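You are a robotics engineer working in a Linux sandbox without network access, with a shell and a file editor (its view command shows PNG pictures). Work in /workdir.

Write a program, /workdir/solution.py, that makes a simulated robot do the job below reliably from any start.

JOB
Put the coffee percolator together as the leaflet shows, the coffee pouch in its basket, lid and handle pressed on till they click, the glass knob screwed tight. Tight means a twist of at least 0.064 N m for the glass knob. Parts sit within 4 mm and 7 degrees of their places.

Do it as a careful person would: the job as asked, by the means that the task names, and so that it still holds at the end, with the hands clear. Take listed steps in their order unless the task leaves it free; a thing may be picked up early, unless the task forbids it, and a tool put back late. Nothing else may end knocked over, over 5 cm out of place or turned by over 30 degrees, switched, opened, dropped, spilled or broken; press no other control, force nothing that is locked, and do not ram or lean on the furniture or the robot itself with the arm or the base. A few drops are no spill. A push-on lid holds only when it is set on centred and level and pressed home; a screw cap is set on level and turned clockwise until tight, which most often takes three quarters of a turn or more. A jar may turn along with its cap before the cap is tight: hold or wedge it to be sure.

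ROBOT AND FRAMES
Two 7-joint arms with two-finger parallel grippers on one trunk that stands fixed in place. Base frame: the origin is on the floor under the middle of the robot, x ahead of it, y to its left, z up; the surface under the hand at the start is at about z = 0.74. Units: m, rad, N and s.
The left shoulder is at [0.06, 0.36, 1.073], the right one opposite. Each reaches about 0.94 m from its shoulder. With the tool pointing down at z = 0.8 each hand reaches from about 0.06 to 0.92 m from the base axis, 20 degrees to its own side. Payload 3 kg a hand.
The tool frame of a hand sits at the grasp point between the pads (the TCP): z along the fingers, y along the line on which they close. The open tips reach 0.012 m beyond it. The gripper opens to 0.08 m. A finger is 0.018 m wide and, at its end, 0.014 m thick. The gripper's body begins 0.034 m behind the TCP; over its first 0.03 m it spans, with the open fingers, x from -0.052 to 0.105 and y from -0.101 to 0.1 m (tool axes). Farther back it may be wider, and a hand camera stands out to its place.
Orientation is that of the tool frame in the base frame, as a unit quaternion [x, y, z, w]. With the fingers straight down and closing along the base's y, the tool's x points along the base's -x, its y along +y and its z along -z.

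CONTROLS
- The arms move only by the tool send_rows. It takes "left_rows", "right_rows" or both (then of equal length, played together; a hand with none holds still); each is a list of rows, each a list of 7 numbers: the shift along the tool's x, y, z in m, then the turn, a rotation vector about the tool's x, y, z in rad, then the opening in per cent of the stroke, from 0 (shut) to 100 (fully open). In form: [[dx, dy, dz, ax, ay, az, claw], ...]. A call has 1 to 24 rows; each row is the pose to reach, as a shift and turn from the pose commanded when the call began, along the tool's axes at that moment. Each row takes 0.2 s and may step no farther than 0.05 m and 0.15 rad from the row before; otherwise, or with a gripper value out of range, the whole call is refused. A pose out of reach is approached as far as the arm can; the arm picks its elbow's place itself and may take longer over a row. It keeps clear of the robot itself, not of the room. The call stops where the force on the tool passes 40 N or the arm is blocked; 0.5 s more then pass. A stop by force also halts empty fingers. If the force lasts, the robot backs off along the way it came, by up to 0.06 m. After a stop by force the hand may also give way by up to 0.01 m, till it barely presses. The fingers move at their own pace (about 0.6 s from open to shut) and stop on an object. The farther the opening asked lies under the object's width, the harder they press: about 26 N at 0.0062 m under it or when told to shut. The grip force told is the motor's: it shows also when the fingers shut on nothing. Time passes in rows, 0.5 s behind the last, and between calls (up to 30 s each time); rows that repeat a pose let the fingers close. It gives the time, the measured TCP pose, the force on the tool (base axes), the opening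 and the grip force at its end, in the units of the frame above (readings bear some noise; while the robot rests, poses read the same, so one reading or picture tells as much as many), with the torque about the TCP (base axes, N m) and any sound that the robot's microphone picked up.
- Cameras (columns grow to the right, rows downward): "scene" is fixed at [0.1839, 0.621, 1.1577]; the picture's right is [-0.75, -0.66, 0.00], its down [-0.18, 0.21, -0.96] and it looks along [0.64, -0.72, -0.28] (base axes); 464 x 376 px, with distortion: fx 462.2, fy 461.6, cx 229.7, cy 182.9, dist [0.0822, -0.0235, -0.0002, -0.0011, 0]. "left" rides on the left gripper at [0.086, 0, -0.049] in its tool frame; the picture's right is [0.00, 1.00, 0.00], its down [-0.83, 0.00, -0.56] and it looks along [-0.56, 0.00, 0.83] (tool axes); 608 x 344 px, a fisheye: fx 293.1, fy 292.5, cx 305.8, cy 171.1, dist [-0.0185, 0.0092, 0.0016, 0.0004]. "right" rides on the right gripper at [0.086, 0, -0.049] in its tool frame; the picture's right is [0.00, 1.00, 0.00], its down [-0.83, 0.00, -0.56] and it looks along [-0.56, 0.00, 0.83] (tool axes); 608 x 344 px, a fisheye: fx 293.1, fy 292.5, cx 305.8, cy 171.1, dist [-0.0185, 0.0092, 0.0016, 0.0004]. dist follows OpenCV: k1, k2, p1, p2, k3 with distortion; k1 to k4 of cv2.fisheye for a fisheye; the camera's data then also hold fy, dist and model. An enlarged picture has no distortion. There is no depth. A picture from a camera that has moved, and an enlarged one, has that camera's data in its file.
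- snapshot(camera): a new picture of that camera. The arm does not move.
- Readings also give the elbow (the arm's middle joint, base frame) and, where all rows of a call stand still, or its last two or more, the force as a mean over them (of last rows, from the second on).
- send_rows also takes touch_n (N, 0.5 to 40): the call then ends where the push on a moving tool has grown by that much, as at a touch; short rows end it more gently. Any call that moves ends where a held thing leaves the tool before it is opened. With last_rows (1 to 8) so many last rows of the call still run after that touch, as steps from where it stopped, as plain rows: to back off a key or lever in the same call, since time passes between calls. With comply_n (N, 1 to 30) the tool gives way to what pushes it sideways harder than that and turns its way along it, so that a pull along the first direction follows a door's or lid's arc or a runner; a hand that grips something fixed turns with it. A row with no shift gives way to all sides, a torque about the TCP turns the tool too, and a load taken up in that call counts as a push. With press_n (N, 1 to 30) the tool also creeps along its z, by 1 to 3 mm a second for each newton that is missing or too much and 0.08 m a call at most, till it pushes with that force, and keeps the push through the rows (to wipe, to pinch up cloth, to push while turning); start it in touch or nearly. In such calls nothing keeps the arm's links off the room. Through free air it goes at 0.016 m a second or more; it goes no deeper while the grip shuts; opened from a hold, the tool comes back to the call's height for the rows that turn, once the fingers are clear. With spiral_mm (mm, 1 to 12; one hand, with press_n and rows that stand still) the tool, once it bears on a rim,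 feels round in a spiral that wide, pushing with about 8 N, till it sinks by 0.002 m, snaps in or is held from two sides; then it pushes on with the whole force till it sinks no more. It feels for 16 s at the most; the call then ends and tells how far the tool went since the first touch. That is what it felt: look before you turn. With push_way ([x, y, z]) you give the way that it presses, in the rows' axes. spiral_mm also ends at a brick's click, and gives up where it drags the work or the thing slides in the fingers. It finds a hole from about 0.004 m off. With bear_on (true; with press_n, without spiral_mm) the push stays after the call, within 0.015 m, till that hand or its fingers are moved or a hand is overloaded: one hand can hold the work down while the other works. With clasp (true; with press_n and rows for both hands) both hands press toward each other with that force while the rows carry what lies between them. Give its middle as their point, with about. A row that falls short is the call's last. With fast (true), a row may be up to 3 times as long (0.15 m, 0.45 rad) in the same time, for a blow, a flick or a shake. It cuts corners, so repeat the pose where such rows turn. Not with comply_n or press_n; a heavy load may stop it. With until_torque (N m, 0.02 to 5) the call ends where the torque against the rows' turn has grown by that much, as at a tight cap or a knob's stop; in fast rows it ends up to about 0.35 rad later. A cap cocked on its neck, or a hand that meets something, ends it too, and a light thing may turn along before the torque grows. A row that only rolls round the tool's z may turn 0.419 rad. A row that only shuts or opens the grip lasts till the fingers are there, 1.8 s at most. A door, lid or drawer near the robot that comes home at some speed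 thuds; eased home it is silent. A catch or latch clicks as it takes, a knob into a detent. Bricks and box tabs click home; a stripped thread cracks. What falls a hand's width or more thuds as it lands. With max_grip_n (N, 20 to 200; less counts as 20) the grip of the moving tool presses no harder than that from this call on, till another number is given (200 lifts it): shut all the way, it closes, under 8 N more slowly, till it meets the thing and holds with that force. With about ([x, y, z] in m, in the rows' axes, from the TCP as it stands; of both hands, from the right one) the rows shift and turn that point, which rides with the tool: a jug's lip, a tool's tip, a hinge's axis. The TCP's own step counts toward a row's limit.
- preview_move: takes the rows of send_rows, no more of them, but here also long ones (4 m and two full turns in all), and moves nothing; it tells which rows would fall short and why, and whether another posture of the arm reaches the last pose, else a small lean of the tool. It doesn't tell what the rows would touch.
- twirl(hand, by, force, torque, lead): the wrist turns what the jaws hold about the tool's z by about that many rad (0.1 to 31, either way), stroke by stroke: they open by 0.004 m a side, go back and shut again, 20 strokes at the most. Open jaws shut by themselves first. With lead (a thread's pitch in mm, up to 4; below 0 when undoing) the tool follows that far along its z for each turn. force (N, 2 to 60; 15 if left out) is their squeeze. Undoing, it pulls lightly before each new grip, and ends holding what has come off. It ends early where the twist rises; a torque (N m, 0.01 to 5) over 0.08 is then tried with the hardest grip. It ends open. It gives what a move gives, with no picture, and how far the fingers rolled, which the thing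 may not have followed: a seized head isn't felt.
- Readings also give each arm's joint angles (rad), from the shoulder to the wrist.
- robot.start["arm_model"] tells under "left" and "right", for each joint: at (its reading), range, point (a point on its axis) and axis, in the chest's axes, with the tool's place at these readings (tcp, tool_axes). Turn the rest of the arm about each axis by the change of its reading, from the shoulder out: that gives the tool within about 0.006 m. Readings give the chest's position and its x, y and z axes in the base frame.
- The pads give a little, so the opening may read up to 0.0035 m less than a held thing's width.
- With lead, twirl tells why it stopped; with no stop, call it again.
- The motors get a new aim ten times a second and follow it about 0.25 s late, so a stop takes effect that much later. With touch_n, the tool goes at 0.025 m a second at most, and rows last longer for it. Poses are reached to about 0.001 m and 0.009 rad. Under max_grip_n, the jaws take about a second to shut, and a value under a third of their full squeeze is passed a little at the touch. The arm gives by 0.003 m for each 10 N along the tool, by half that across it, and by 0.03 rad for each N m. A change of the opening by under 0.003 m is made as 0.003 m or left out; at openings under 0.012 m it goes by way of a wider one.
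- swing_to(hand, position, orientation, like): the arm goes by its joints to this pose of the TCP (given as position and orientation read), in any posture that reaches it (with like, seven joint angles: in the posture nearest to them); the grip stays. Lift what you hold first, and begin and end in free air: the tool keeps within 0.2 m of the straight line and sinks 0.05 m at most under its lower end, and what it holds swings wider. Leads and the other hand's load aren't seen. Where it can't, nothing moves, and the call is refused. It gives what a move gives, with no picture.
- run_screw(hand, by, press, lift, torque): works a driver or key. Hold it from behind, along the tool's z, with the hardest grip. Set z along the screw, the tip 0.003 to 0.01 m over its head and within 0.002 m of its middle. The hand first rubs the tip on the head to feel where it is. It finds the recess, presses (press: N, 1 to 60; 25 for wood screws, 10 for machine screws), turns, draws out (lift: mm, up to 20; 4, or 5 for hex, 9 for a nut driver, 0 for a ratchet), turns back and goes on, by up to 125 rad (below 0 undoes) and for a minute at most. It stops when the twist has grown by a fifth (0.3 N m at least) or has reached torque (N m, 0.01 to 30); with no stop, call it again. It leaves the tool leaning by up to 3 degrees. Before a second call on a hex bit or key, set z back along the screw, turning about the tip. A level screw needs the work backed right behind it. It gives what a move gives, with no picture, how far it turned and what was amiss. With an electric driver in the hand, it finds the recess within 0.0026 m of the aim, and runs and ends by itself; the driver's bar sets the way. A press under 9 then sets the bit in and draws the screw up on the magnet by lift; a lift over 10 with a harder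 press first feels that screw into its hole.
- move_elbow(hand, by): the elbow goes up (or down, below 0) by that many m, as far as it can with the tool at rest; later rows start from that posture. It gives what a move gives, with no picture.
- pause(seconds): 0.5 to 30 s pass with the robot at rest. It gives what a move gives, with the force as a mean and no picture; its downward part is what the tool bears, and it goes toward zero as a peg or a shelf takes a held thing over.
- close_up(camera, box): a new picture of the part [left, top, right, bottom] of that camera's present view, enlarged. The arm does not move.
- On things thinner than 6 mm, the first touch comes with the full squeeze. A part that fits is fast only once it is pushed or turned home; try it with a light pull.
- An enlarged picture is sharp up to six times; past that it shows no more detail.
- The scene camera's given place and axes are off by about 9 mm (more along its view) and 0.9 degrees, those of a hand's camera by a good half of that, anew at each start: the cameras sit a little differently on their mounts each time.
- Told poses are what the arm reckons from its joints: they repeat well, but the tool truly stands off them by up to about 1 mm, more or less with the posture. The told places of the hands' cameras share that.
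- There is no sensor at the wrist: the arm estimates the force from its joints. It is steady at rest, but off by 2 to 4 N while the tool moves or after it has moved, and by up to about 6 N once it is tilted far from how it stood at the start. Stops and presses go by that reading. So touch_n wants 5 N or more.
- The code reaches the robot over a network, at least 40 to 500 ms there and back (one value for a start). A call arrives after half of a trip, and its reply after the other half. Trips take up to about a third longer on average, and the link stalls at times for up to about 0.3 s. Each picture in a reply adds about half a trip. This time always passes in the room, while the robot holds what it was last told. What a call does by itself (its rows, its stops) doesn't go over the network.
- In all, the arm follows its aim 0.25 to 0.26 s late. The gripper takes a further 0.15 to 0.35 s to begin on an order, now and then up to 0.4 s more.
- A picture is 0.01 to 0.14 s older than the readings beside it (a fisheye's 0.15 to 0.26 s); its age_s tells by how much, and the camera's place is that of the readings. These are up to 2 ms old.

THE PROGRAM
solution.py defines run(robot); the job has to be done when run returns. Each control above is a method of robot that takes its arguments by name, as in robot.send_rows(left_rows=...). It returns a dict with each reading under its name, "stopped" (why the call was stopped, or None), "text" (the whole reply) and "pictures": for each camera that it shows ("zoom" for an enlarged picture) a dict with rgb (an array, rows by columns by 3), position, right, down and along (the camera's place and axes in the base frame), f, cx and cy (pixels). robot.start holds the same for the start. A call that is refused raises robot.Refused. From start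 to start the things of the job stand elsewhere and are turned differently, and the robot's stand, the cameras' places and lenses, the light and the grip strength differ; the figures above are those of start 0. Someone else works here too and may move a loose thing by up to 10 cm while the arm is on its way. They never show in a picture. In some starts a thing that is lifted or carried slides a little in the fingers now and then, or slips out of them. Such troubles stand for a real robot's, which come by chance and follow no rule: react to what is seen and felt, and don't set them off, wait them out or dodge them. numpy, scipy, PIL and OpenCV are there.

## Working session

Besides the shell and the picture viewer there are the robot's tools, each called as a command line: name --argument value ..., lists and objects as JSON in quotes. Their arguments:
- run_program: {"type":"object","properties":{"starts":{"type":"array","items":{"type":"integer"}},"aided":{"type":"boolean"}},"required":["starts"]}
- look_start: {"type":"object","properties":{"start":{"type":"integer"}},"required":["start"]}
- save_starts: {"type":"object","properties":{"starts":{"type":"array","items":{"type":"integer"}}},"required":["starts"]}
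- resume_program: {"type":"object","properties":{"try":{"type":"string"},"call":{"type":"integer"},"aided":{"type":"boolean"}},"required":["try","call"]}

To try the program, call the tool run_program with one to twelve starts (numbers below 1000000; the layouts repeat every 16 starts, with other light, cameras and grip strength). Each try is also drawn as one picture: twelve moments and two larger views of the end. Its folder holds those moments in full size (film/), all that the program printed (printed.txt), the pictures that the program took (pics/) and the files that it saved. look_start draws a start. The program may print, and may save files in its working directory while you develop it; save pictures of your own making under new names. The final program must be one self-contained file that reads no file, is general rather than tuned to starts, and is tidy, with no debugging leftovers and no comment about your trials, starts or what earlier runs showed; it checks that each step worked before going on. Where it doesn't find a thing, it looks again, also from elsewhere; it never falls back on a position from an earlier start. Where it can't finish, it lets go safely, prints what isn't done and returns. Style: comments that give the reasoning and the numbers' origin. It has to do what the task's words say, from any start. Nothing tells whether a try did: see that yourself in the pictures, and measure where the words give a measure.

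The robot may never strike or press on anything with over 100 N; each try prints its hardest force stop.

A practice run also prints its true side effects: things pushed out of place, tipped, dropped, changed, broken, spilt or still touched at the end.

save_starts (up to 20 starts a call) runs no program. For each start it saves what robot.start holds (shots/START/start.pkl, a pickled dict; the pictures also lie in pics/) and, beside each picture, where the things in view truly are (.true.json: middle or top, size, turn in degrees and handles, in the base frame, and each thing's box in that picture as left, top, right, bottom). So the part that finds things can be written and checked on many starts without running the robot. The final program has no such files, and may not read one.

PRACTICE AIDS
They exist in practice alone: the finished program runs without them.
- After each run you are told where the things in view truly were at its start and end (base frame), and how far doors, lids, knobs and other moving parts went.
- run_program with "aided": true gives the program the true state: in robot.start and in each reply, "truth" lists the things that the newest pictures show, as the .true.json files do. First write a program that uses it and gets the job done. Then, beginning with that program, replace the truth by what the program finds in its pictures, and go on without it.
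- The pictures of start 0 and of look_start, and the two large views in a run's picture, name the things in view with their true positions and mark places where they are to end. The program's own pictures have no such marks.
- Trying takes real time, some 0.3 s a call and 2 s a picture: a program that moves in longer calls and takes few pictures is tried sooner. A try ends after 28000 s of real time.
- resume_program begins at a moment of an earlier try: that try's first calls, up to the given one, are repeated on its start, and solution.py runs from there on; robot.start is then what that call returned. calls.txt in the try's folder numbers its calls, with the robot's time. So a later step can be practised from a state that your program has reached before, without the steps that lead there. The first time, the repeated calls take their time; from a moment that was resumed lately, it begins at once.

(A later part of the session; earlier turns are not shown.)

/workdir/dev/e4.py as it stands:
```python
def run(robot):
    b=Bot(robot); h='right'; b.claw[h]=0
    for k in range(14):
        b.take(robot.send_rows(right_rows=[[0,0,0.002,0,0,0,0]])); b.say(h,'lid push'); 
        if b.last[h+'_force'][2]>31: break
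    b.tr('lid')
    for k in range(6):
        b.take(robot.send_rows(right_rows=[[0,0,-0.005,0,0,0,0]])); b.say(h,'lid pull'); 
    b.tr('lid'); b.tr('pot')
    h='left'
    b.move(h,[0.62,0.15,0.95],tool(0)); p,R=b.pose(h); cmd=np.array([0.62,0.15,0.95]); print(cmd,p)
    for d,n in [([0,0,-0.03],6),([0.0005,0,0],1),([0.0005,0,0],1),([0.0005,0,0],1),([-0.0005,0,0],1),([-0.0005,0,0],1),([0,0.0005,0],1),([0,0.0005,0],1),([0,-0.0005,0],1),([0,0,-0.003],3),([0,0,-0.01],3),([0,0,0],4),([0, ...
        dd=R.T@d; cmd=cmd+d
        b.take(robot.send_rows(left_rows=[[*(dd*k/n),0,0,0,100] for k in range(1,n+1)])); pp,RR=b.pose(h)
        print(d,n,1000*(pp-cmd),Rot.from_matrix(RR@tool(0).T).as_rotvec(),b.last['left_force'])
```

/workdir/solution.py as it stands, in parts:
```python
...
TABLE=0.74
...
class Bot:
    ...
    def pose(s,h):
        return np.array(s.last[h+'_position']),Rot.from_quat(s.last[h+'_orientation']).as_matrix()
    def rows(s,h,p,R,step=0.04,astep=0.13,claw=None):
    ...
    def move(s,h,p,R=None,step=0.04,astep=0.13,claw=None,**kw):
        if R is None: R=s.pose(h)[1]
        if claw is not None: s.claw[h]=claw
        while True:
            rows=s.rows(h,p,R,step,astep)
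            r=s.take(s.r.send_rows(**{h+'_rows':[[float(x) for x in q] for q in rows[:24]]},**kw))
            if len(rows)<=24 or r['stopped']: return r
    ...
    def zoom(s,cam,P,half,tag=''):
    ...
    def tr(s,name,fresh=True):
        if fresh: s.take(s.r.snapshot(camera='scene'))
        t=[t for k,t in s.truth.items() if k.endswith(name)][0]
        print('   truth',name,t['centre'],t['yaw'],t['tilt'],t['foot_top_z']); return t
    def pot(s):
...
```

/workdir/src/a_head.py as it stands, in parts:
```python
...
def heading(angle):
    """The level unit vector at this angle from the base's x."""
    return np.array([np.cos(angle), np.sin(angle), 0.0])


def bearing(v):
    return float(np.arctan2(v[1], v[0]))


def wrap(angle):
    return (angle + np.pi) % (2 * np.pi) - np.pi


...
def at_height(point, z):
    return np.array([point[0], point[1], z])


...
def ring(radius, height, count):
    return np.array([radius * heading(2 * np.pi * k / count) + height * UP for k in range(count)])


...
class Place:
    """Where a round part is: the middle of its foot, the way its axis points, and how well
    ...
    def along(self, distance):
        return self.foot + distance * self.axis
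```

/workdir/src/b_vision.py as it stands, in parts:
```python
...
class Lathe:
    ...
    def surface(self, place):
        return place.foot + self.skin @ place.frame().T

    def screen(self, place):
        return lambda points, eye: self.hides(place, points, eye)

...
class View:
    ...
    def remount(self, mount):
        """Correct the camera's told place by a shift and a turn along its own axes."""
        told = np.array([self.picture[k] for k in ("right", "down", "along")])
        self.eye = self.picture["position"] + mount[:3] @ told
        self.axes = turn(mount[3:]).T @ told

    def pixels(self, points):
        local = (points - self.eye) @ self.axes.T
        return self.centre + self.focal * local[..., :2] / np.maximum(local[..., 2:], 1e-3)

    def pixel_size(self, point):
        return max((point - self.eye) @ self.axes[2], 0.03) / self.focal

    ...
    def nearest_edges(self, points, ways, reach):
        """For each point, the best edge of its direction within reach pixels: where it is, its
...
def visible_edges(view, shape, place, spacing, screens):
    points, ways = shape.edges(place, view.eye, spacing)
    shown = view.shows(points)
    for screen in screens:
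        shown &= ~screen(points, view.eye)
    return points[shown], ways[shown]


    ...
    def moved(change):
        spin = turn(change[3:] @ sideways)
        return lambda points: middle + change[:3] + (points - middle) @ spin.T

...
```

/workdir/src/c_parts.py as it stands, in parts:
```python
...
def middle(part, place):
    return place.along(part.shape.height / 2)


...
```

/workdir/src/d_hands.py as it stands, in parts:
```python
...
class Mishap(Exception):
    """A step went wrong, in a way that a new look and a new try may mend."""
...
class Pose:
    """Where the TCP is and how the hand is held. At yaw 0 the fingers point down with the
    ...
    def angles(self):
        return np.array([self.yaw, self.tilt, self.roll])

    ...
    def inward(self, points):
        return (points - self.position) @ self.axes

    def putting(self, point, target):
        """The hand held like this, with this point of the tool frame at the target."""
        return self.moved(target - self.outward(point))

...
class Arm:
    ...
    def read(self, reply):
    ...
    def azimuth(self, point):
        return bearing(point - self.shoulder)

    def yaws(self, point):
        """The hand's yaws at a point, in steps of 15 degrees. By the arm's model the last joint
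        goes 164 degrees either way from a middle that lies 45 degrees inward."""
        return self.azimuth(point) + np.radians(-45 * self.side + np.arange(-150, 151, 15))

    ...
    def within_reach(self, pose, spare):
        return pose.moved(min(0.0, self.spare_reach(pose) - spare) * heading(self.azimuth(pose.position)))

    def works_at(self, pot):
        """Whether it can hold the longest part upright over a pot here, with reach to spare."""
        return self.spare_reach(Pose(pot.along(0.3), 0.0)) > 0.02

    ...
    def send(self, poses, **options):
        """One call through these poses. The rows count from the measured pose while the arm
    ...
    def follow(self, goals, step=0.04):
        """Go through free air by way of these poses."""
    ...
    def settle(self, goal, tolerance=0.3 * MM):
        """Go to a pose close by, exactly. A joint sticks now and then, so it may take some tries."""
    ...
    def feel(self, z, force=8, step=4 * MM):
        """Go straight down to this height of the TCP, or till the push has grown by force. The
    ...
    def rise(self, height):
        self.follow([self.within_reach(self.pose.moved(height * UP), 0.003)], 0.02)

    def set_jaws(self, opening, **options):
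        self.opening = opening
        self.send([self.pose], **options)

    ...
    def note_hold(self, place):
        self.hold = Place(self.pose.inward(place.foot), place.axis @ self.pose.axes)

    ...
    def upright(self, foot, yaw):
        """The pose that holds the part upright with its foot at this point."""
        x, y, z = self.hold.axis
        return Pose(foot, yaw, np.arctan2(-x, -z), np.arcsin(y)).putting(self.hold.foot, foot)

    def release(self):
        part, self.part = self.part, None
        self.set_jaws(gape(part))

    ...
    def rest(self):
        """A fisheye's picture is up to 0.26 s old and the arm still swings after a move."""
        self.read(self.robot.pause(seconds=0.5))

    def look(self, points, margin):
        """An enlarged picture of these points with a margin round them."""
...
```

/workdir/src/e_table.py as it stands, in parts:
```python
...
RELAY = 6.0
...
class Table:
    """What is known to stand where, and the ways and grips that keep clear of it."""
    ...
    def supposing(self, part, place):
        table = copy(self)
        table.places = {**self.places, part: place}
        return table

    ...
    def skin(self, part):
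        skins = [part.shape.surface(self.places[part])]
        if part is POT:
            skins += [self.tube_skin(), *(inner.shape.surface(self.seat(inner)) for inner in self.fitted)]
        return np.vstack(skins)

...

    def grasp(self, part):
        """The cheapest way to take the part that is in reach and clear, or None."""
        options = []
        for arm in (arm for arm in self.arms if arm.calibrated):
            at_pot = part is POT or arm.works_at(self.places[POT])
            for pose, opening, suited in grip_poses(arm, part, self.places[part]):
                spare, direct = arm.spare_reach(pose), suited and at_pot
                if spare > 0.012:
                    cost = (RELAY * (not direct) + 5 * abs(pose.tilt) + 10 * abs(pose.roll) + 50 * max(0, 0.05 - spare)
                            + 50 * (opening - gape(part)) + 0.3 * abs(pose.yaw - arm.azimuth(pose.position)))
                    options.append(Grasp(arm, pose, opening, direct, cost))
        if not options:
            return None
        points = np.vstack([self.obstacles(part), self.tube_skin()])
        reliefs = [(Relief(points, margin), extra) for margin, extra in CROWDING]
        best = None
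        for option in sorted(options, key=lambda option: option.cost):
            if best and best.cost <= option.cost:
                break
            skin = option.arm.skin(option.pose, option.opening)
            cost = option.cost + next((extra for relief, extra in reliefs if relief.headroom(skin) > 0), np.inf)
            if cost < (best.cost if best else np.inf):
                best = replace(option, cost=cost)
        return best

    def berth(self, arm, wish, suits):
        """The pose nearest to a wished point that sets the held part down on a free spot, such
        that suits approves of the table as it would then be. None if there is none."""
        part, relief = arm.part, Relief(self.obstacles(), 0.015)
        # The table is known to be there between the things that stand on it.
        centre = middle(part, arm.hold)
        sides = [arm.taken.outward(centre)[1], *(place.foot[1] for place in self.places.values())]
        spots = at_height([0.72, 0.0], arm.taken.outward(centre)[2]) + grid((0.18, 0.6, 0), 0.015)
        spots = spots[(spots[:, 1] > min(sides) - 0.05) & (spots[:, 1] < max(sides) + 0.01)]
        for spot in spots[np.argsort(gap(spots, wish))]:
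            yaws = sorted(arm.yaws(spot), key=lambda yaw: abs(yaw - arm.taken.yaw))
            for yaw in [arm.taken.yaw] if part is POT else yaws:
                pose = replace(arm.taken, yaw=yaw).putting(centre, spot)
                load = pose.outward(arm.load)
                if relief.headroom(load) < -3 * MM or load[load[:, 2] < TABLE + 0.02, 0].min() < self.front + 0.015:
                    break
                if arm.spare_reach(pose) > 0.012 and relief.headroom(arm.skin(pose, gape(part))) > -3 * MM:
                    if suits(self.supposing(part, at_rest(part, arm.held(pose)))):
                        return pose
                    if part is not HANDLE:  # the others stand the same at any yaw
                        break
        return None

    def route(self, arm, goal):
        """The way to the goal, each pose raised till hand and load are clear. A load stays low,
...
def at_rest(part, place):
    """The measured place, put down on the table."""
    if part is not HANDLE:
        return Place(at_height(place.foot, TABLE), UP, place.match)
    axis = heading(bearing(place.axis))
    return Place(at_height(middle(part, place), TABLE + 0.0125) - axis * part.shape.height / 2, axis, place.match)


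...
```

```bash
cd /workdir && python3 - <<'E'
p='src/e_table.py'; s=open(p).read()
s=s.replace('''    def grasp(self, part):
        """The cheapest way to take the part that is in reach and clear, or None."""
        options = []
        for arm in (arm for arm in self.arms if arm.calibrated):
''','''    def grasp(self, part, arms=None):
        """The cheapest way to take the part that is in reach and clear, or None."""
        options = []
        for arm in arms or self.arms:
''')
s=s.replace('''    def berth(self, arm, wish, suits):''','''    def workable(self, limit):
        """Whether both hands work at the pot, and each part in its turn costs less than limit."""
        if not all(arm.works_at(self.places[POT]) for arm in self.arms):
            return False
        table = self.supposing(POT, self.places[POT])
        for part in (part for part in STEPS if part in self.places):
            grasp = table.grasp(part)
            if not grasp or grasp.cost > limit:
                return False
            del table.places[part]
        return True

    def handy(self, part, limit):
        """Whether the part can go straight to the pot for less than limit."""
        grasp = self.grasp(part)
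        return grasp is not None and grasp.direct and grasp.cost < limit

    def berth(self, arm, wish, suits):''')
open(p,'w').write(s)
p='src/b_vision.py'; s=open(p).read()
s+='''

def calibrate(views, shape, place, screens):
    """The camera's error on its mount, and the place of a shape that it saw from all sides: only
    with the right mount do the views agree on that place. Also gives how far they still differ."""
    mount, spans = np.zeros(6), (0.015, 0.015, 0.01)
    top = shape.height * UP
    for _ in range(3):
        seen = []
        for view in views:
            view.remount(mount)
            found = locate([view], shape, place, spans, screens=screens)
            seen.append(view.axes @ (found.foot + top - view.eye))

        def misses(guess):
            for view in views:
                view.remount(guess[:6])
            apart = [view.eye + point @ view.axes - top - at_height(guess[6:], TABLE) for view, point in zip(views, seen)]
            # A view is good to about 0.3 mm; the task puts the mount's error at 5 mm and 0.009 rad.
            return np.concatenate([np.ravel(apart) / (0.3 * MM), guess[:3] / (5 * MM), guess[3:6] / 0.009])

        best = least_squares(misses, [*mount, *place.foot[:2]], x_scale=MM, loss="soft_l1")
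        mount, place, spans = best.x[:6], Place(at_height(best.x[6:], TABLE), UP), (3 * MM,) * 3
    return mount, place, np.abs(best.fun[:-6]).max() * 0.3 * MM
'''
open(p,'w').write(s)
E
cat > src/f_job.py <<'E'


# ------------------------------------------------------------------------------------- job


SEEN = 0.4          # a close look finds at least this share of the edges of a part that is there
HOVER = 0.07        # from this high over its grip, a part is in the middle of the hand's picture
BETWEEN = np.array([0.64, 0.0])  # the middle of where both hands reach, pointing down
# The right hand brings the handle level from its own side, so the pin is to face that way.
HANDLE_YAW = np.radians(-105)


def below(z):
    return lambda points, eye: points[:, 2] < z


def clicked(reply):
    return "heard" in reply["text"] and "snap" in reply["text"].split("heard", 1)[1]


class Job:
    def __init__(self, robot):
        self.robot = robot
        self.arms = self.left, self.right = Arm(robot, "left"), Arm(robot, "right")
        self.table = Table(self.arms)

    # -- getting about

    def park(self, arm):
        """Before its shoulder and over everything, out of the other arm's way."""
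        home = Pose(np.array([0.45, 0.43 * arm.side, 1.06]), 0.0)
        if np.linalg.norm(arm.pose.position - home.position) > 0.01:
            arm.follow(self.table.route(arm, home))

    def go(self, arm, goal):
        """To the goal, or as low over it as is clear."""
        self.park(self.left if arm is self.right else self.right)
        arm.follow(self.table.route(arm, goal))

    def descend(self, arm, z):
        """Down to a height at which nothing should be in the way."""
        if arm.pose.position[2] > z + MM:
            arm.feel(z)
        if arm.pose.position[2] > z + 3 * MM:
            raise Mishap(f"the {arm.name} hand met something on its way down")

    # -- looking

    def survey(self, needed):
        """Look over the whole table; from other places too, till the needed parts are found."""
        views = []
        for x, shift in ((0.67, 0.0), (0.62, 0.11), (0.70, -0.08)):
            for arm, ys in ((self.left, (0.27, 0.04)), (self.right, (-0.19, -0.42))):
                for y in ys:
                    self.go(arm, arm.within_reach(Pose(np.array([x, y + shift, 1.09]), 0.0, -0.25), 0.02))
                    arm.rest()
                    height, width = arm.lens["rgb"].shape[:2]
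                    views.append(arm.zoom([(width - height) / 2, 0, (width + height) / 2, height]))
            self.table.survey(views)
            missing = [part.name for part in needed if part not in self.table.places]
            if not missing:
                return
        raise Mishap("can't find the " + " and the ".join(missing))

    def calibrate(self, arm):
        """The cameras sit up to 6 mm off their told places, and the bores leave half a
        millimetre. The pot's rim, seen from all sides and two heights, tells the error."""
        pot, views = self.table.places[POT], []
        rim = ring(POT.shape.radius, POT.shape.height, 12)
        for spin, z, x, y in ((0, 1.04, 0, 0.06), (0, 1.04, 0, -0.06), (0, 0.95, 0, 0), (1.4, 0.98, 0.03, 0),
                              (2.8, 0.95, 0, 0), (2.8, 1.04, 0.03, 0), (1.4, 1.04, 0, 0)):
            pose = Pose(at_height(pot.foot, z), arm.azimuth(pot.foot) - arm.side * spin)
            self.go(arm, arm.within_reach(pose.moved(pose.axes @ [x, y, 0]), 0.02))
            arm.rest()
            views.append(arm.look(pot.foot + rim, 0.012))
        mount, pot, miss = calibrate(views, POT.shape, pot, [below(TABLE + POT.grip)])
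        if miss > 1.5 * MM:
            raise Mishap(f"the {arm.name} camera's views of the pot differ by {miss / MM:.0f} mm")
        arm.mount, arm.calibrated, self.table.places[POT] = mount, True, pot

    def find(self, arm, part):
        """Measure a part on the table from where the hand is."""
        place = self.table.places[part]
        arm.rest()
        view = arm.look(part.shape.surface(place), 0.015)
        guesses = [place]
        if part is HANDLE:  # from afar its ends look alike
            guesses.append(Place(place.along(part.shape.height), -place.axis))
        found = max((locate([view], part.shape, guess, (0.015, 0.015, MM), 0.08 * (part is HANDLE),
                            self.table.screens(part)) for guess in guesses), key=lambda result: result.match)
        if found.match < SEEN:
            self.table.duds.append((part, place))
            raise Mishap(f"the {part.name} is not where it was seen")
        self.table.places[part] = at_rest(part, found)
        return self.table.places[part]

    def find_pot(self, view, screens=()):
        """Measure the pot by its rim, or by the lid that covers it. The height is left as
        measured: the errors of a view drop out between things that were measured in it."""
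        top = LID if LID in self.table.fitted else POT
        if KNOB in self.table.fitted:
            screens = [*screens, KNOB.shape.screen(self.table.seat(KNOB))]
        found = locate([view], top.shape, self.table.seat(top), (0.012, 0.012, 2 * MM),
                       screens=[below(TABLE + POT.grip), *screens])
        if found.match < SEEN:
            raise Mishap("the pot is not where it was seen")
        self.table.places[POT] = at_rest(POT, found)
        return Place(found.along(-top.seat), UP)

    def side_on(self, arm):
        """The hand's yaw at the pot: looking across the table, with the wrist half wound."""
        return arm.azimuth(self.table.places[POT].foot) - arm.side * np.pi / 2

    def is_seated(self, arm, part):
        """Look whether the part sits in its place, well within the task's 4 mm and 7 degrees."""
        table = self.table
        yaw = table.yaw + np.pi if part is HANDLE else self.side_on(arm)
        yaw = min(arm.yaws(table.places[POT].foot), key=lambda other: abs(wrap(other - yaw)))
        # The deeper it lies in the pot, the steeper the look has to be.
        aside = 0.03 if part in (STEM, SPRING) else 0.0
        self.go(arm, arm.within_reach(Pose(at_height(table.seat(part).foot, 0.99) + aside * heading(yaw), yaw), 0.01))
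        arm.rest()
        pot = self.find_pot(arm.look(table.places[POT].foot + ring(POT.shape.radius, POT.shape.height, 12), 0.012))
        seat = table.seat(part).foot + (pot.foot[2] - TABLE) * UP
        screens = [other.shape.screen(table.seat(other)) for other in (POT, *table.fitted) if other is not part]
        view = arm.look(part.shape.surface(Place(seat, UP)), 0.012)
        found = locate([view], part.shape, Place(seat, UP), (4 * MM, 4 * MM, 6 * MM), 0.05, screens)
        off = middle(part, found) - middle(part, Place(seat, UP))
        return found.match > SEEN and np.linalg.norm(off) < 3.5 * MM and found.axis[2] > np.cos(0.1)

    # -- taking and setting down

    def pick(self, part, arms=None):
        """Take the part in the best way there is, and tell which that was."""
        for _ in range(4):
            grasp = self.table.grasp(part, arms)
            if not grasp:
                raise Mishap(f"no hand gets at the {part.name}")
            arm, guess = grasp.arm, self.table.places[part]
            hover = arm.within_reach(grasp.pose.moved(HOVER * UP), 0.005)
            self.go(arm, hover)
            arm.set_jaws(grasp.opening)
            self.descend(arm, hover.position[2])
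            place = self.find(arm, part)
            # The plan holds as long as the part lies within its margins.
            if np.linalg.norm(place.foot - guess.foot) < 4 * MM and place.axis @ guess.axis > np.cos(0.05):
                break
        else:
            raise Mishap(f"the {part.name} doesn't keep still")
        spin = wrap(bearing(place.axis) - bearing(guess.axis)) * (part is HANDLE)
        pose = replace(grasp.pose, yaw=grasp.pose.yaw + spin).putting(grasp.pose.inward(guess.foot), place.foot)
        arm.settle(pose.moved(0.045 * UP), 0.8 * MM)
        self.descend(arm, pose.position[2])
        if part is HANDLE:  # flat pads turn it square to themselves
            axis = heading(pose.yaw) * np.sign(heading(pose.yaw) @ place.axis)
            self.table.places[part] = place = Place(place.along(part.grip) - part.grip * axis, axis)
        arm.grip(part, place, self.table.skin(part))
        del self.table.places[part]
        return grasp

    def set_down(self, arm, wish, *tests):
        """Put the held part on the free spot nearest to the wished one that passes the first
        test that any spot passes."""
        part = arm.part
        berth = next(filter(None, (self.table.berth(arm, wish, test) for test in tests)), None)
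        if not berth:
            raise Mishap(f"there is no room to set the {part.name} down")
        self.go(arm, berth)
        arm.settle(replace(berth, position=at_height(berth.position, arm.pose.position[2])), MM)
        arm.feel(berth.position[2] - MM)
        if arm.pose.position[2] > berth.position[2] + 0.015:
            raise Mishap(f"something is under the {part.name}")
        self.table.places[part] = at_rest(part, arm.held())
        arm.release()
        arm.rise(0.05)

    def prepare(self):
        """Calibrate both cameras, and bring the pot to where both hands can work at it."""
        table = self.table
        near, far = sorted(self.arms, key=lambda arm: gap(arm.shoulder, table.places[POT].foot))
        if not near.calibrated:
            self.calibrate(near)
        if not table.workable(14):
            arm = self.pick(POT, [arm for arm in self.arms if arm.calibrated]).arm
            self.set_down(arm, BETWEEN, lambda after: after.workable(14), lambda after: after.workable(np.inf))
        if not far.calibrated:
            self.calibrate(far)

    def fetch(self, part):
        """Get the part into a hand that can fit it. One that is far off or hemmed in is first
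        taken with a leaning hand and set down within reach."""
        for _ in range(3):
            grasp = self.pick(part)
            if grasp.direct:
                return grasp.arm
            self.set_down(grasp.arm, grasp.pose.position,
                          lambda after: after.handy(part, 1.3), lambda after: after.handy(part, RELAY))
        raise Mishap(f"the {part.name} doesn't come within reach")

    # -- fitting

    def aim(self, arm):
        """Measure the held part and what it goes onto from one pose, and give the point for its
        foot. It may have slid in the fingers, and the pot may have moved."""
        part, table = arm.part, self.table
        yaw, top = self.side_on(arm), table.skin(POT)[:, 2].max()
        # Held 35 mm beyond the pot's axis, the widest part just leaves the stem's tip in sight.
        self.go(arm, arm.upright(at_height(table.places[POT].foot, top + 0.027) + 0.035 * heading(yaw), yaw))
        arm.rest()
        held = locate([arm.look(part.shape.surface(arm.held()), 0.01)], part.shape, arm.held(), (6 * MM,) * 3, 0.04)
        if held.match < SEEN:
            raise Mishap(f"the {part.name} hangs askew in the fingers")
        arm.note_hold(held)
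        screens = [part.shape.screen(held)]
        pot = self.find_pot(arm.look(table.places[POT].foot + ring(POT.shape.radius, POT.shape.height, 12), 0.012), screens)
        if part in (STEM, LID, KNOB):
            return pot.along(part.seat)
        stem = Place(pot.along(STEM.seat), UP)
        view = arm.look(np.array([stem.along(STEM.shape.height - k) for k in (0, 0.015)]), 0.01)
        stem = locate([view], STEM.shape, stem, (4 * MM, 4 * MM, 0), screens=[below(stem.foot[2] + 0.125), *screens])
        if stem.match < SEEN:
            raise Mishap("the stem doesn't stand in the middle of the pot")
        return stem.along(part.seat - STEM.seat)

    def lower(self, arm, seat, entry, end, step=3 * MM):
        """Bring the held part's foot exactly over the seat, just over the height at which it
        enters, and feel down to the end. Gives how high over the seat it stopped."""
        yaw = arm.pose.yaw
        arm.follow([arm.upright(at_height(seat, arm.held().foot[2]), yaw)], 0.01)
        arm.settle(arm.upright(seat + (entry + 3 * MM) * UP, yaw))
        reply = arm.feel(arm.upright(seat + end * UP, yaw).position[2], step=step)
        return arm.held().foot[2] - seat[2], reply

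    def thread(self, arm):
        """The stem into the pot, or a part down the stem."""
        part = arm.part
        entry = (POT.shape.height if part is STEM else STEM.seat + STEM.shape.height) - part.seat
        # The spring is let go before the palm meets the stem, the pouch before the fingers meet
        # the rim. Both are well on the stem by then, and slide down the last 4 or 5 cm.
        end = {SPRING: 0.04, POUCH: POT.shape.height + TIPS + 1.5 * MM - part.seat - part.grip}.get(part, -MM)
        for _ in range(3):
            left, _ = self.lower(arm, self.aim(arm), entry, end)
            if left < entry - 7 * MM:
                arm.release()
                return
            arm.rise(0.02)
        raise Mishap(f"the {part.name} doesn't go in")

    def press_home(self, arm):
        """Push down in small steps till it clicks. The catches take about 18 N."""
        return clicked(arm.feel(arm.pose.position[2] - 0.02, force=24, step=MM))

    def fit_lid(self, arm):
        for _ in range(4):
            left, reply = self.lower(arm, self.aim(arm), POT.shape.height - LID.seat, -2 * MM, MM)
            # On its catch it stands 1 mm high; cocked on the rim, 4 mm or more.
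            if clicked(reply) or left < 2.8 * MM and self.press_home(arm):
                arm.release()
                return
            arm.rise(0.02)
        raise Mishap("the lid doesn't click home")

    def fit_knob(self, arm):
        """Screw it in under a push of 10 N. The arm can't feel a twist as small as the task asks
        for, but the pot can: pushed like that, it takes about 0.3 N m to turn it on the table.
        So the knob is tight once the pot turns along, and that also brings the pin round."""
        table = self.table
        left, _ = self.lower(arm, self.aim(arm), LID.seat + LID.shape.height - KNOB.seat, 0.0, MM)
        start = arm.azimuth(table.places[POT].foot) - arm.side * np.pi / 4 + 1.2
        stroke, tight = 1.2, False
        for _ in range(14):
            axis, before = at_height(table.places[POT].foot, arm.pose.position[2]), table.yaw
            arm.send([replace(arm.pose, yaw=arm.pose.yaw - angle).putting(arm.pose.inward(axis), axis)
                      for angle in np.linspace(0, stroke, 22)[1:]], press_n=10)
            arm.release()
            arm.rise(0.04)
            arm.follow([Pose(at_height(axis, 0.99), start)])
            arm.rest()
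            view = arm.look(table.places[POT].foot + ring(0.1, 0.09, 12), 0.005)
            pot = self.find_pot(view, [KNOB.shape.screen(table.seat(KNOB))])
            table.yaw = pot_yaw([view], pot)
            knob = locate([arm.look(KNOB.shape.surface(table.seat(KNOB)), 0.01)], KNOB.shape,
                          Place(pot.along(KNOB.seat + 2 * MM), UP), (MM, MM, 5 * MM),
                          screens=[LID.shape.screen(table.seat(LID))])
            if knob.match < SEEN:
                raise Mishap("the knob is not on the lid")
            tight = tight or abs(wrap(table.yaw - before)) > 0.3
            if tight and abs(wrap(table.yaw - HANDLE_YAW)) < 0.4:
                return
            stroke = min(2.4, (table.yaw - HANDLE_YAW) % (2 * np.pi)) if tight else 2.4
            grip = Pose(at_height(pot.foot, knob.foot[2] + KNOB.grip), start)
            arm.settle(grip.moved(0.03 * UP), 0.6 * MM)
            self.descend(arm, grip.position[2])
            arm.grip(KNOB, knob, KNOB.shape.surface(knob))
        raise Mishap("the knob doesn't get tight")

    def fit_handle(self, arm):
        """With the hand level, down onto the pin."""
        table = self.table
        yaw = table.yaw + np.clip(wrap(HANDLE_YAW - table.yaw), -0.8, 0.8)
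        for _ in range(3):
            # From 14 cm back, the camera sees the pin over the top of the handle.
            seat = table.seat(HANDLE)
            self.go(arm, arm.upright(seat.along(0.02) + 0.14 * heading(yaw), yaw))
            arm.rest()
            view = arm.look(PIN.surface(seat), 0.012)
            pin = locate([view], PIN, seat, (8 * MM, 8 * MM, MM), screens=[HANDLE.shape.screen(arm.held())])
            if pin.match < SEEN:
                raise Mishap("the pin is not where it was seen")
            arm.follow([arm.pose.moved(0.025 * UP)])
            left, _ = self.lower(arm, pin.foot, PIN.height, PIN.height - 0.012, 2 * MM)
            if left > PIN.height - 6 * MM:
                arm.send([arm.pose] * 4, press_n=12, spiral_mm=4, push_way=list(-arm.hold.axis))
            if arm.held().foot[2] - pin.foot[2] < PIN.height - 3 * MM:
                arm.feel(arm.pose.position[2] - 0.03)
                if self.press_home(arm):
                    arm.release()
                    arm.follow([arm.pose.moved(0.06 * heading(yaw))], 0.02)
                    return
            arm.rise(pin.foot[2] + PIN.height + 0.01 - arm.held().foot[2])
        raise Mishap("the handle doesn't click home")

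    def fit(self, part):
        arm = self.fetch(part)
        {LID: self.fit_lid, KNOB: self.fit_knob, HANDLE: self.fit_handle}.get(part, self.thread)(arm)
        self.table.fitted.append(part)
        if not self.is_seated(arm, part):
            print(f"The {part.name} doesn't sit in its place.")

    def recover(self):
        for arm in self.arms:
            if arm.part:
                self.set_down(arm, arm.taken.position, lambda after: True)
            arm.set_jaws(max(arm.opening, 0.03))

    def attempt(self, step, needed):
        for tries in range(4):
            try:
                if tries:
                    self.recover()
                    self.survey(needed)
                return step()
            except (Mishap, self.robot.Refused) as trouble:
                print(f"Trouble: {trouble}.")
        raise Mishap("gave up")

    def run(self):
        self.survey([POT])
        self.attempt(self.prepare, [POT])
        self.survey([POT, *STEPS])
        for part in STEPS:
            self.attempt(lambda: self.fit(part), [POT, part])
        for arm in self.arms:
            self.park(arm)


def run(robot):
    Job(robot).run()
E
cat > src/z_dev.py <<'E'


# ======================================================================== development hooks
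import time as _time, traceback as _tb, sys as _sys, pickle as _pickle
np.set_printoptions(precision=4, suppress=True, linewidth=170)
_S = dict(truth={}, calls=0, clock=0.0, n=0, last=None, log=[])
_NAMES = {id(p.shape): p for p in (POT, *STEPS)}


class _Proxy:
    def __init__(self, robot):
        self._r, self.start, self.Refused = robot, robot.start, robot.Refused
        self._take(robot.start)

    def _take(self, r):
        for t in r.get('truth') or []:
            _S['truth'][t['name']] = t
        _S['clock'] = r.get('clock', _S['clock'])

    def __getattr__(self, name):
        def call(**kw):
            _S['calls'] += 1
            r = getattr(self._r, name)(**kw)
            self._take(r)
            heard = [l for l in r['text'].split('\n') if l.startswith('heard')]
            opts = {k: v for k, v in kw.items() if not k.endswith('rows')}
            if name == 'send_rows' and (heard or r['stopped'] or opts):
                h = 'left' if 'left_rows' in kw else 'right'
                _say('  send', h[0], opts, np.array(r[h + '_position']), 'F', r[h + '_force'], 'w', r[h + '_width'], *heard, (r['stopped'] or '')[:60])
            elif heard:
                _say('  ', name, *heard)
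            return r
        return call


def _say(*a):
    print('[%d %.0fs]' % (_S['calls'], _S['clock']), *a)


def _true(part):
    for n, t in _S['truth'].items():
        if n.endswith(part.name) and 'burner' not in n:
            return t


_locate = locate


def locate(views, shape, place, spans, lean=0.0, screens=()):
    r = _locate(views, shape, place, spans, lean, screens)
    who = _sys._getframe(1).f_code.co_name
    if who == 'calibrate':
        return r
    if who == '<genexpr>':
        who = _sys._getframe(2).f_code.co_name
    part = _NAMES.get(id(shape)); name = part.name if part else 'pin'; t = part and _true(part); err = ''
    if t:
        c = np.array(t['centre']) + (0.002 * heading(np.radians(t['yaw'])) if part is POT else 0)
        err = 'err %s tilt %s' % (np.round((middle(part, r) - c) / MM, 1), t['tilt'])
    _say('  see', who, name, 'm%.2f' % r.match, 'at', r.foot, 'moved', np.round((r.foot - place.foot) / MM, 1), 'lean %.1f' % np.degrees(np.arccos(min(1, r.axis @ place.axis))), err)
    v = views[0]; im = v.picture['rgb'].copy()
    P, W = visible_edges(v, shape, r, 7 * v.pixel_size(r.foot), screens)
    if len(P):
        f, n, s = v.nearest_edges(P, W, max(1.8, shape.rough / v.pixel_size(r.foot)))
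        for u, ss in zip(v.pixels(P), s):
            cv2.circle(im, tuple(np.round(u * 16).astype(int).tolist()), 14, (0, 255, 0) if ss > .25 else (255, 0, 0), -1, cv2.LINE_AA, 4)
    cv2.putText(im, '%d %s %s %.2f' % (_S['calls'], who, name, r.match), (4, 22), 0, 0.7, (255, 255, 0), 2)
    _S['n'] += 1
    cv2.imwrite('see_%03d_%03d_%s_%s.jpg' % (_S['calls'], _S['n'], who, name), im[..., ::-1])
    _S['log'].append(dict(call=_S['calls'], who=who, name=name, place=(place.foot, place.axis), found=(r.foot, r.axis, r.match), truth=t,
                          arms={a.name: (a.pose.position, a.pose.angles(), a.width, a.mount, a.part and a.part.name, a.hold and (a.hold.foot, a.hold.axis)) for a in _S['job'].arms},
                          arm=_S.get('arm'), pot=_S['job'].table.places[POT].foot if POT in _S['job'].table.places else None, yaw=_S['job'].table.yaw))
    return r


def _wrap(cls, name, before=None, after=None):
    f = getattr(cls, name)

    def g(self, *a, **k):
        if before: before(self, *a, **k)
        r = f(self, *a, **k)
        if after: after(self, r, *a, **k)
        return r
    setattr(cls, name, g)


def _desc(g):
    return 'None' if g is None else '%s%s tilt%.0f roll%.0f yaw%.0f cost%.1f' % (g.arm.name, '' if g.direct else '*', *np.degrees([g.pose.tilt, g.pose.roll, g.pose.yaw]), g.cost)


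_wrap(Arm, 'zoom', before=lambda s, *a: _S.update(arm=s.name))
_wrap(Table, 'survey', after=lambda s, r, v: _say('survey', 'front %.3f yaw %.0f' % (s.front, np.degrees(s.yaw)), *['%s %.2f (%.3f,%.3f)' % (p.name, q.match, *middle(p, q)[:2]) for p, q in s.places.items()]))
_wrap(Job, 'calibrate', after=lambda s, r, arm: _say('calibrated', arm.name, np.round(arm.mount * 1e3, 1), s.table.places[POT].foot, 'miss %.2f' % (_S['miss'] * 1e3)))
_wrap(Job, 'pick', after=lambda s, r, part, *a: _say('picked', part.name, _desc(r), 'hold', np.round(r.arm.hold.foot * 1e3, 1)))
_wrap(Job, 'set_down', after=lambda s, r, arm, *a: _say('set down at', arm.pose.position))
_wrap(Job, 'fit', before=lambda s, part: _say('=== FIT', part.name))
_wrap(Job, 'lower', after=lambda s, r, arm, seat, entry, end, *a: _say('lowered: left %.1f (entry %.1f end %.1f)' % (r[0] * 1e3, entry * 1e3, end * 1e3), 'xy off', np.round((arm.held().foot - seat)[:2] * 1e3, 2), 'hold', np.round(arm.hold.foot * 1e3, 1), np.round(arm.hold.axis, 3)))
_wrap(Job, 'is_seated', after=lambda s, r, arm, part: _say('seated', part.name, r, _true(part) and {k: _true(part)[k] for k in ('centre', 'tilt', 'foot_top_z')}))
_wrap(Arm, 'settle', before=lambda s, *a: _S.update(c0=_S['calls']), after=lambda s, r, goal, *a: _say('  settled in', _S['calls'] - _S['c0'], np.round((s.pose.position - goal.position) * 1e3, 2), np.round((s.pose.angles() - goal.angles()) * 1e3, 1)))
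_calibrate, _pot_yaw = calibrate, pot_yaw


def calibrate(*a):
    r = _calibrate(*a); _S['miss'] = r[2]
    return r


def pot_yaw(*a):
    r = _pot_yaw(*a); t = _true(POT)
    _say('  pot yaw %.0f' % np.degrees(r), t and t['yaw'])
    return r


def run(robot):
    t0 = _time.time()
    try:
        _S['job'] = Job(_Proxy(robot))
        _S['job'].run()
    except Exception:
        print(_tb.format_exc()[-1500:])
    _pickle.dump(_S['log'], open('log.pkl', 'wb'))
    _say('END real %.0fs cpu %.0fs' % (_time.time() - t0, _time.process_time()))
E
cat > build.sh <<'E'
#!/bin/bash
# build.sh [dev]: join the modules into solution.py
cd /workdir; cat src/[a-y]_*.py > solution.py; [ "$1" = dev ] && cat src/z_dev.py >> solution.py; python3 -m py_compile solution.py && wc -l solution.py
E
chmod +x build.sh; cp solution.py dev/collect.py; ./build.sh dev; cat last.sh sheet.py
```

```text
1507 solution.py
#!/bin/bash
d=$(ls -d /workdir/runs/* | tail -1); echo $d; cut -c1-${1:-260} $d/printed.txt
import sys,pickle,re
from PIL import Image, ImageDraw
def sheet(log,pat,out,cols,w):
    L=[(i,e) for i,e in enumerate(log) if re.search(pat,e['tag']+' #%d#'%i)]
    ims=[]
    for i,e in L:
        im=Image.fromarray(e['pic']['rgb']); s=w/max(im.size); im=im.resize((int(im.width*s),int(im.height*s)),Image.LANCZOS)
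        ImageDraw.Draw(im).text((3,3),f"{i} {e['tag']}",fill=(255,255,0)); ims.append(im)
    H=max(i.height for i in ims); M=Image.new('RGB',(w*cols,H*((len(ims)+cols-1)//cols)))
    for k,i in enumerate(ims): M.paste(i,((k%cols)*w,(k//cols)*H))
    M.save(out)
if __name__=='__main__':
    sheet(pickle.load(open(sys.argv[1]+'/log.pkl','rb')),sys.argv[2],'/tmp/a.png',int(sys.argv[3]),int(sys.argv[4]))
```

run_program --starts '[12]' --aided true

```text
start 12: the program ran to its end; ended at 738 s after 415 calls; force stops 0; side effects: none; picture: runs/017_start12/film.png
truly, at the start (base frame, m): percolator pot middle [0.688, -0.04, 0.809], turned -155.0 degrees; pump stem middle [0.595, 0.155, 0.811], turned -50.0 degrees; basket spring middle [0.626, 0.231, 0.749], turned 160.0 degrees; coffee basket middle [0.758, 0.133, 0.76], turned 94.0 degrees; coffee pouch middle [0.635, 0.335, 0.753], turned -78.0 degrees; spreader plate middle [0.609, -0.261, 0.748], turned -60.0 degrees; percolator lid middle [0.742, -0.259, 0.756], turned 8.0 degrees; glass knob middle [0.828, -0.348, 0.756], turned -91.0 degrees; wooden handle middle [0.571, -0.377, 0.753], turned -91.0 degrees
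truly, at the end (base frame, m): percolator pot middle [0.683, -0.041, 0.809], turned -104.0 degrees; pump stem middle [0.682, -0.045, 0.815], turned -100.0 degrees; basket spring middle [0.674, 0.0, 0.751], turned 94.0 degrees; coffee basket middle [0.682, -0.045, 0.826], turned 43.0 degrees; coffee pouch middle [0.682, -0.044, 0.822], turned 154.0 degrees; spreader plate middle [0.683, -0.044, 0.854], turned 99.0 degrees; percolator lid middle [0.683, -0.044, 0.887], turned 168.0 degrees; glass knob middle [0.683, -0.044, 0.913], turned -114.0 degrees; wooden handle middle [0.661, -0.127, 0.817], turned -101.0 degrees; burner grate middle [0.735, 0.728, 0.965], turned 0.0 degrees; burner cap middle [0.734, 0.728, 0.954], turned 0.0 degrees
truly, parts that move: red gift box left inner wall turns from 90 (shut) to 0 (open) degrees: -0 at the start, -0 to -0 on the way, -0 at the end; red gift box left wall top turns from 90 (shut) to 0 (open) degrees: -0 at the start, -0 to -0 on the way, -0 at the end
 -106 -105.0
[375 652s]   see fit_knob knob m0.97 at [ 0.6843 -0.045   0.9014] moved [ 2.  -2.   2.1] lean 0.0 err [ 0.3 -2.   4.9] tilt 0
[378 657s]   see find_pot lid m0.87 at [ 0.6821 -0.0432  0.8714] moved [-0.1 -0.1  0.4] lean 0.0 err [-1.9 -0.2  0.4] tilt 0
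[379 657s]   see is_seated knob m0.96 at [ 0.6836 -0.0457  0.901 ] moved [ 1.5 -2.6  3.6] lean 2.9 err [-1.  -2.2  4.4] tilt 0
[379 657s] seated knob False {'centre': [0.684, -0.043, 0.913], 'tilt': 0, 'foot_top_z': [0.897, 0.93]}
The knob doesn't sit in its place.
[379 657s] === FIT handle
[384 671s]   see find handle m0.83 at [ 0.5686 -0.4236  0.7521] moved [ 0.6 -0.1 -0.4] lean 1.4 err [-1.2 -1.2  0.1] tilt 89
[384 671s]   see find handle m0.40 at [ 0.5718 -0.3359  0.748 ] moved [ 1.9 -3.4 -4.5] lean 3.3 err [-0.9 -4.3 -2.5] tilt 89
[387 674s]   settled in 3 [-0.47 -0.13 -0.5 ] [-0.6  2.9 -2.8]
[388 677s]   send r {'touch_n': 8} [ 0.5699 -0.3583  0.7539] F [-1.4, -0.3, 0.8] w 0.0419 
[389 679s]   send r {'max_grip_n': 200} [ 0.5698 -0.3583  0.7538] F [-1.3, -0.3, 0.8] w 0.0244 
[389 679s] picked handle right tilt0 roll0 yaw-91 cost0.5 hold [-65.4   0.6   1.5]
[392 686s]   see fit_handle pin m0.85 at [ 0.6591 -0.1307  0.7744] moved [ 0.7 -4.8  1.4] lean 0.0 
[401 696s]   settled in 7 [ 0.18  0.45 -0.23] [-5.9 -0.6 -1.2]
[402 698s]   send r {'touch_n': 8} [ 0.6582 -0.131   0.8666] F [3.0, 2.0, 1.4] w 0.0244 stopped in row 6 (right hand): the force on the tool changed
[402 698s] lowered: left 26.9 (entry 29.0 end 17.0) xy off [0.07 0.92] hold [-65.4   0.6   1.5] [ 1.    -0.001 -0.003]
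[403 706s]   send r {'press_n': 12, 'spiral_mm': 4, 'push_way': [np.float64(-0.9999957332331262), np.float64(0.0005616032745443359), np.float64(0.0028667258859271256)]} [ 0.6599 -0.129   0.8374] F [2.3, 2.1, 6.0] w 0.0244 stopped in row 4 (right hand): it sank and bears again, or i
[404 707s]   send r {'touch_n': 8} [ 0.6603 -0.1286  0.8373] F [1.7, 1.8, 4.5] w 0.0244 stopped in row 3 (right hand): the force on the tool changed
[405 712s]   send r {'touch_n': 24} [ 0.6606 -0.13    0.8237] F [-2.1, -1.1, 21.4] w 0.0248 heard: snap 
[413 731s]   see find_pot lid m0.74 at [ 0.6809 -0.0439  0.8712] moved [-1.2 -0.7  0.2] lean 0.0 err [-2.1  0.1  0.2] tilt 0
[414 731s]   see is_seated handle m0.78 at [ 0.6591 -0.1285  0.7745] moved [ 1.9 -1.9  1.3] lean 0.3 err [-2.  -1.6  3. ] tilt 0
[414 731s] seated handle True {'centre': [0.661, -0.127, 0.817], 'tilt': 0, 'foot_top_z': [0.772, 0.863]}
[415 738s] END real 497s cpu 38s
```

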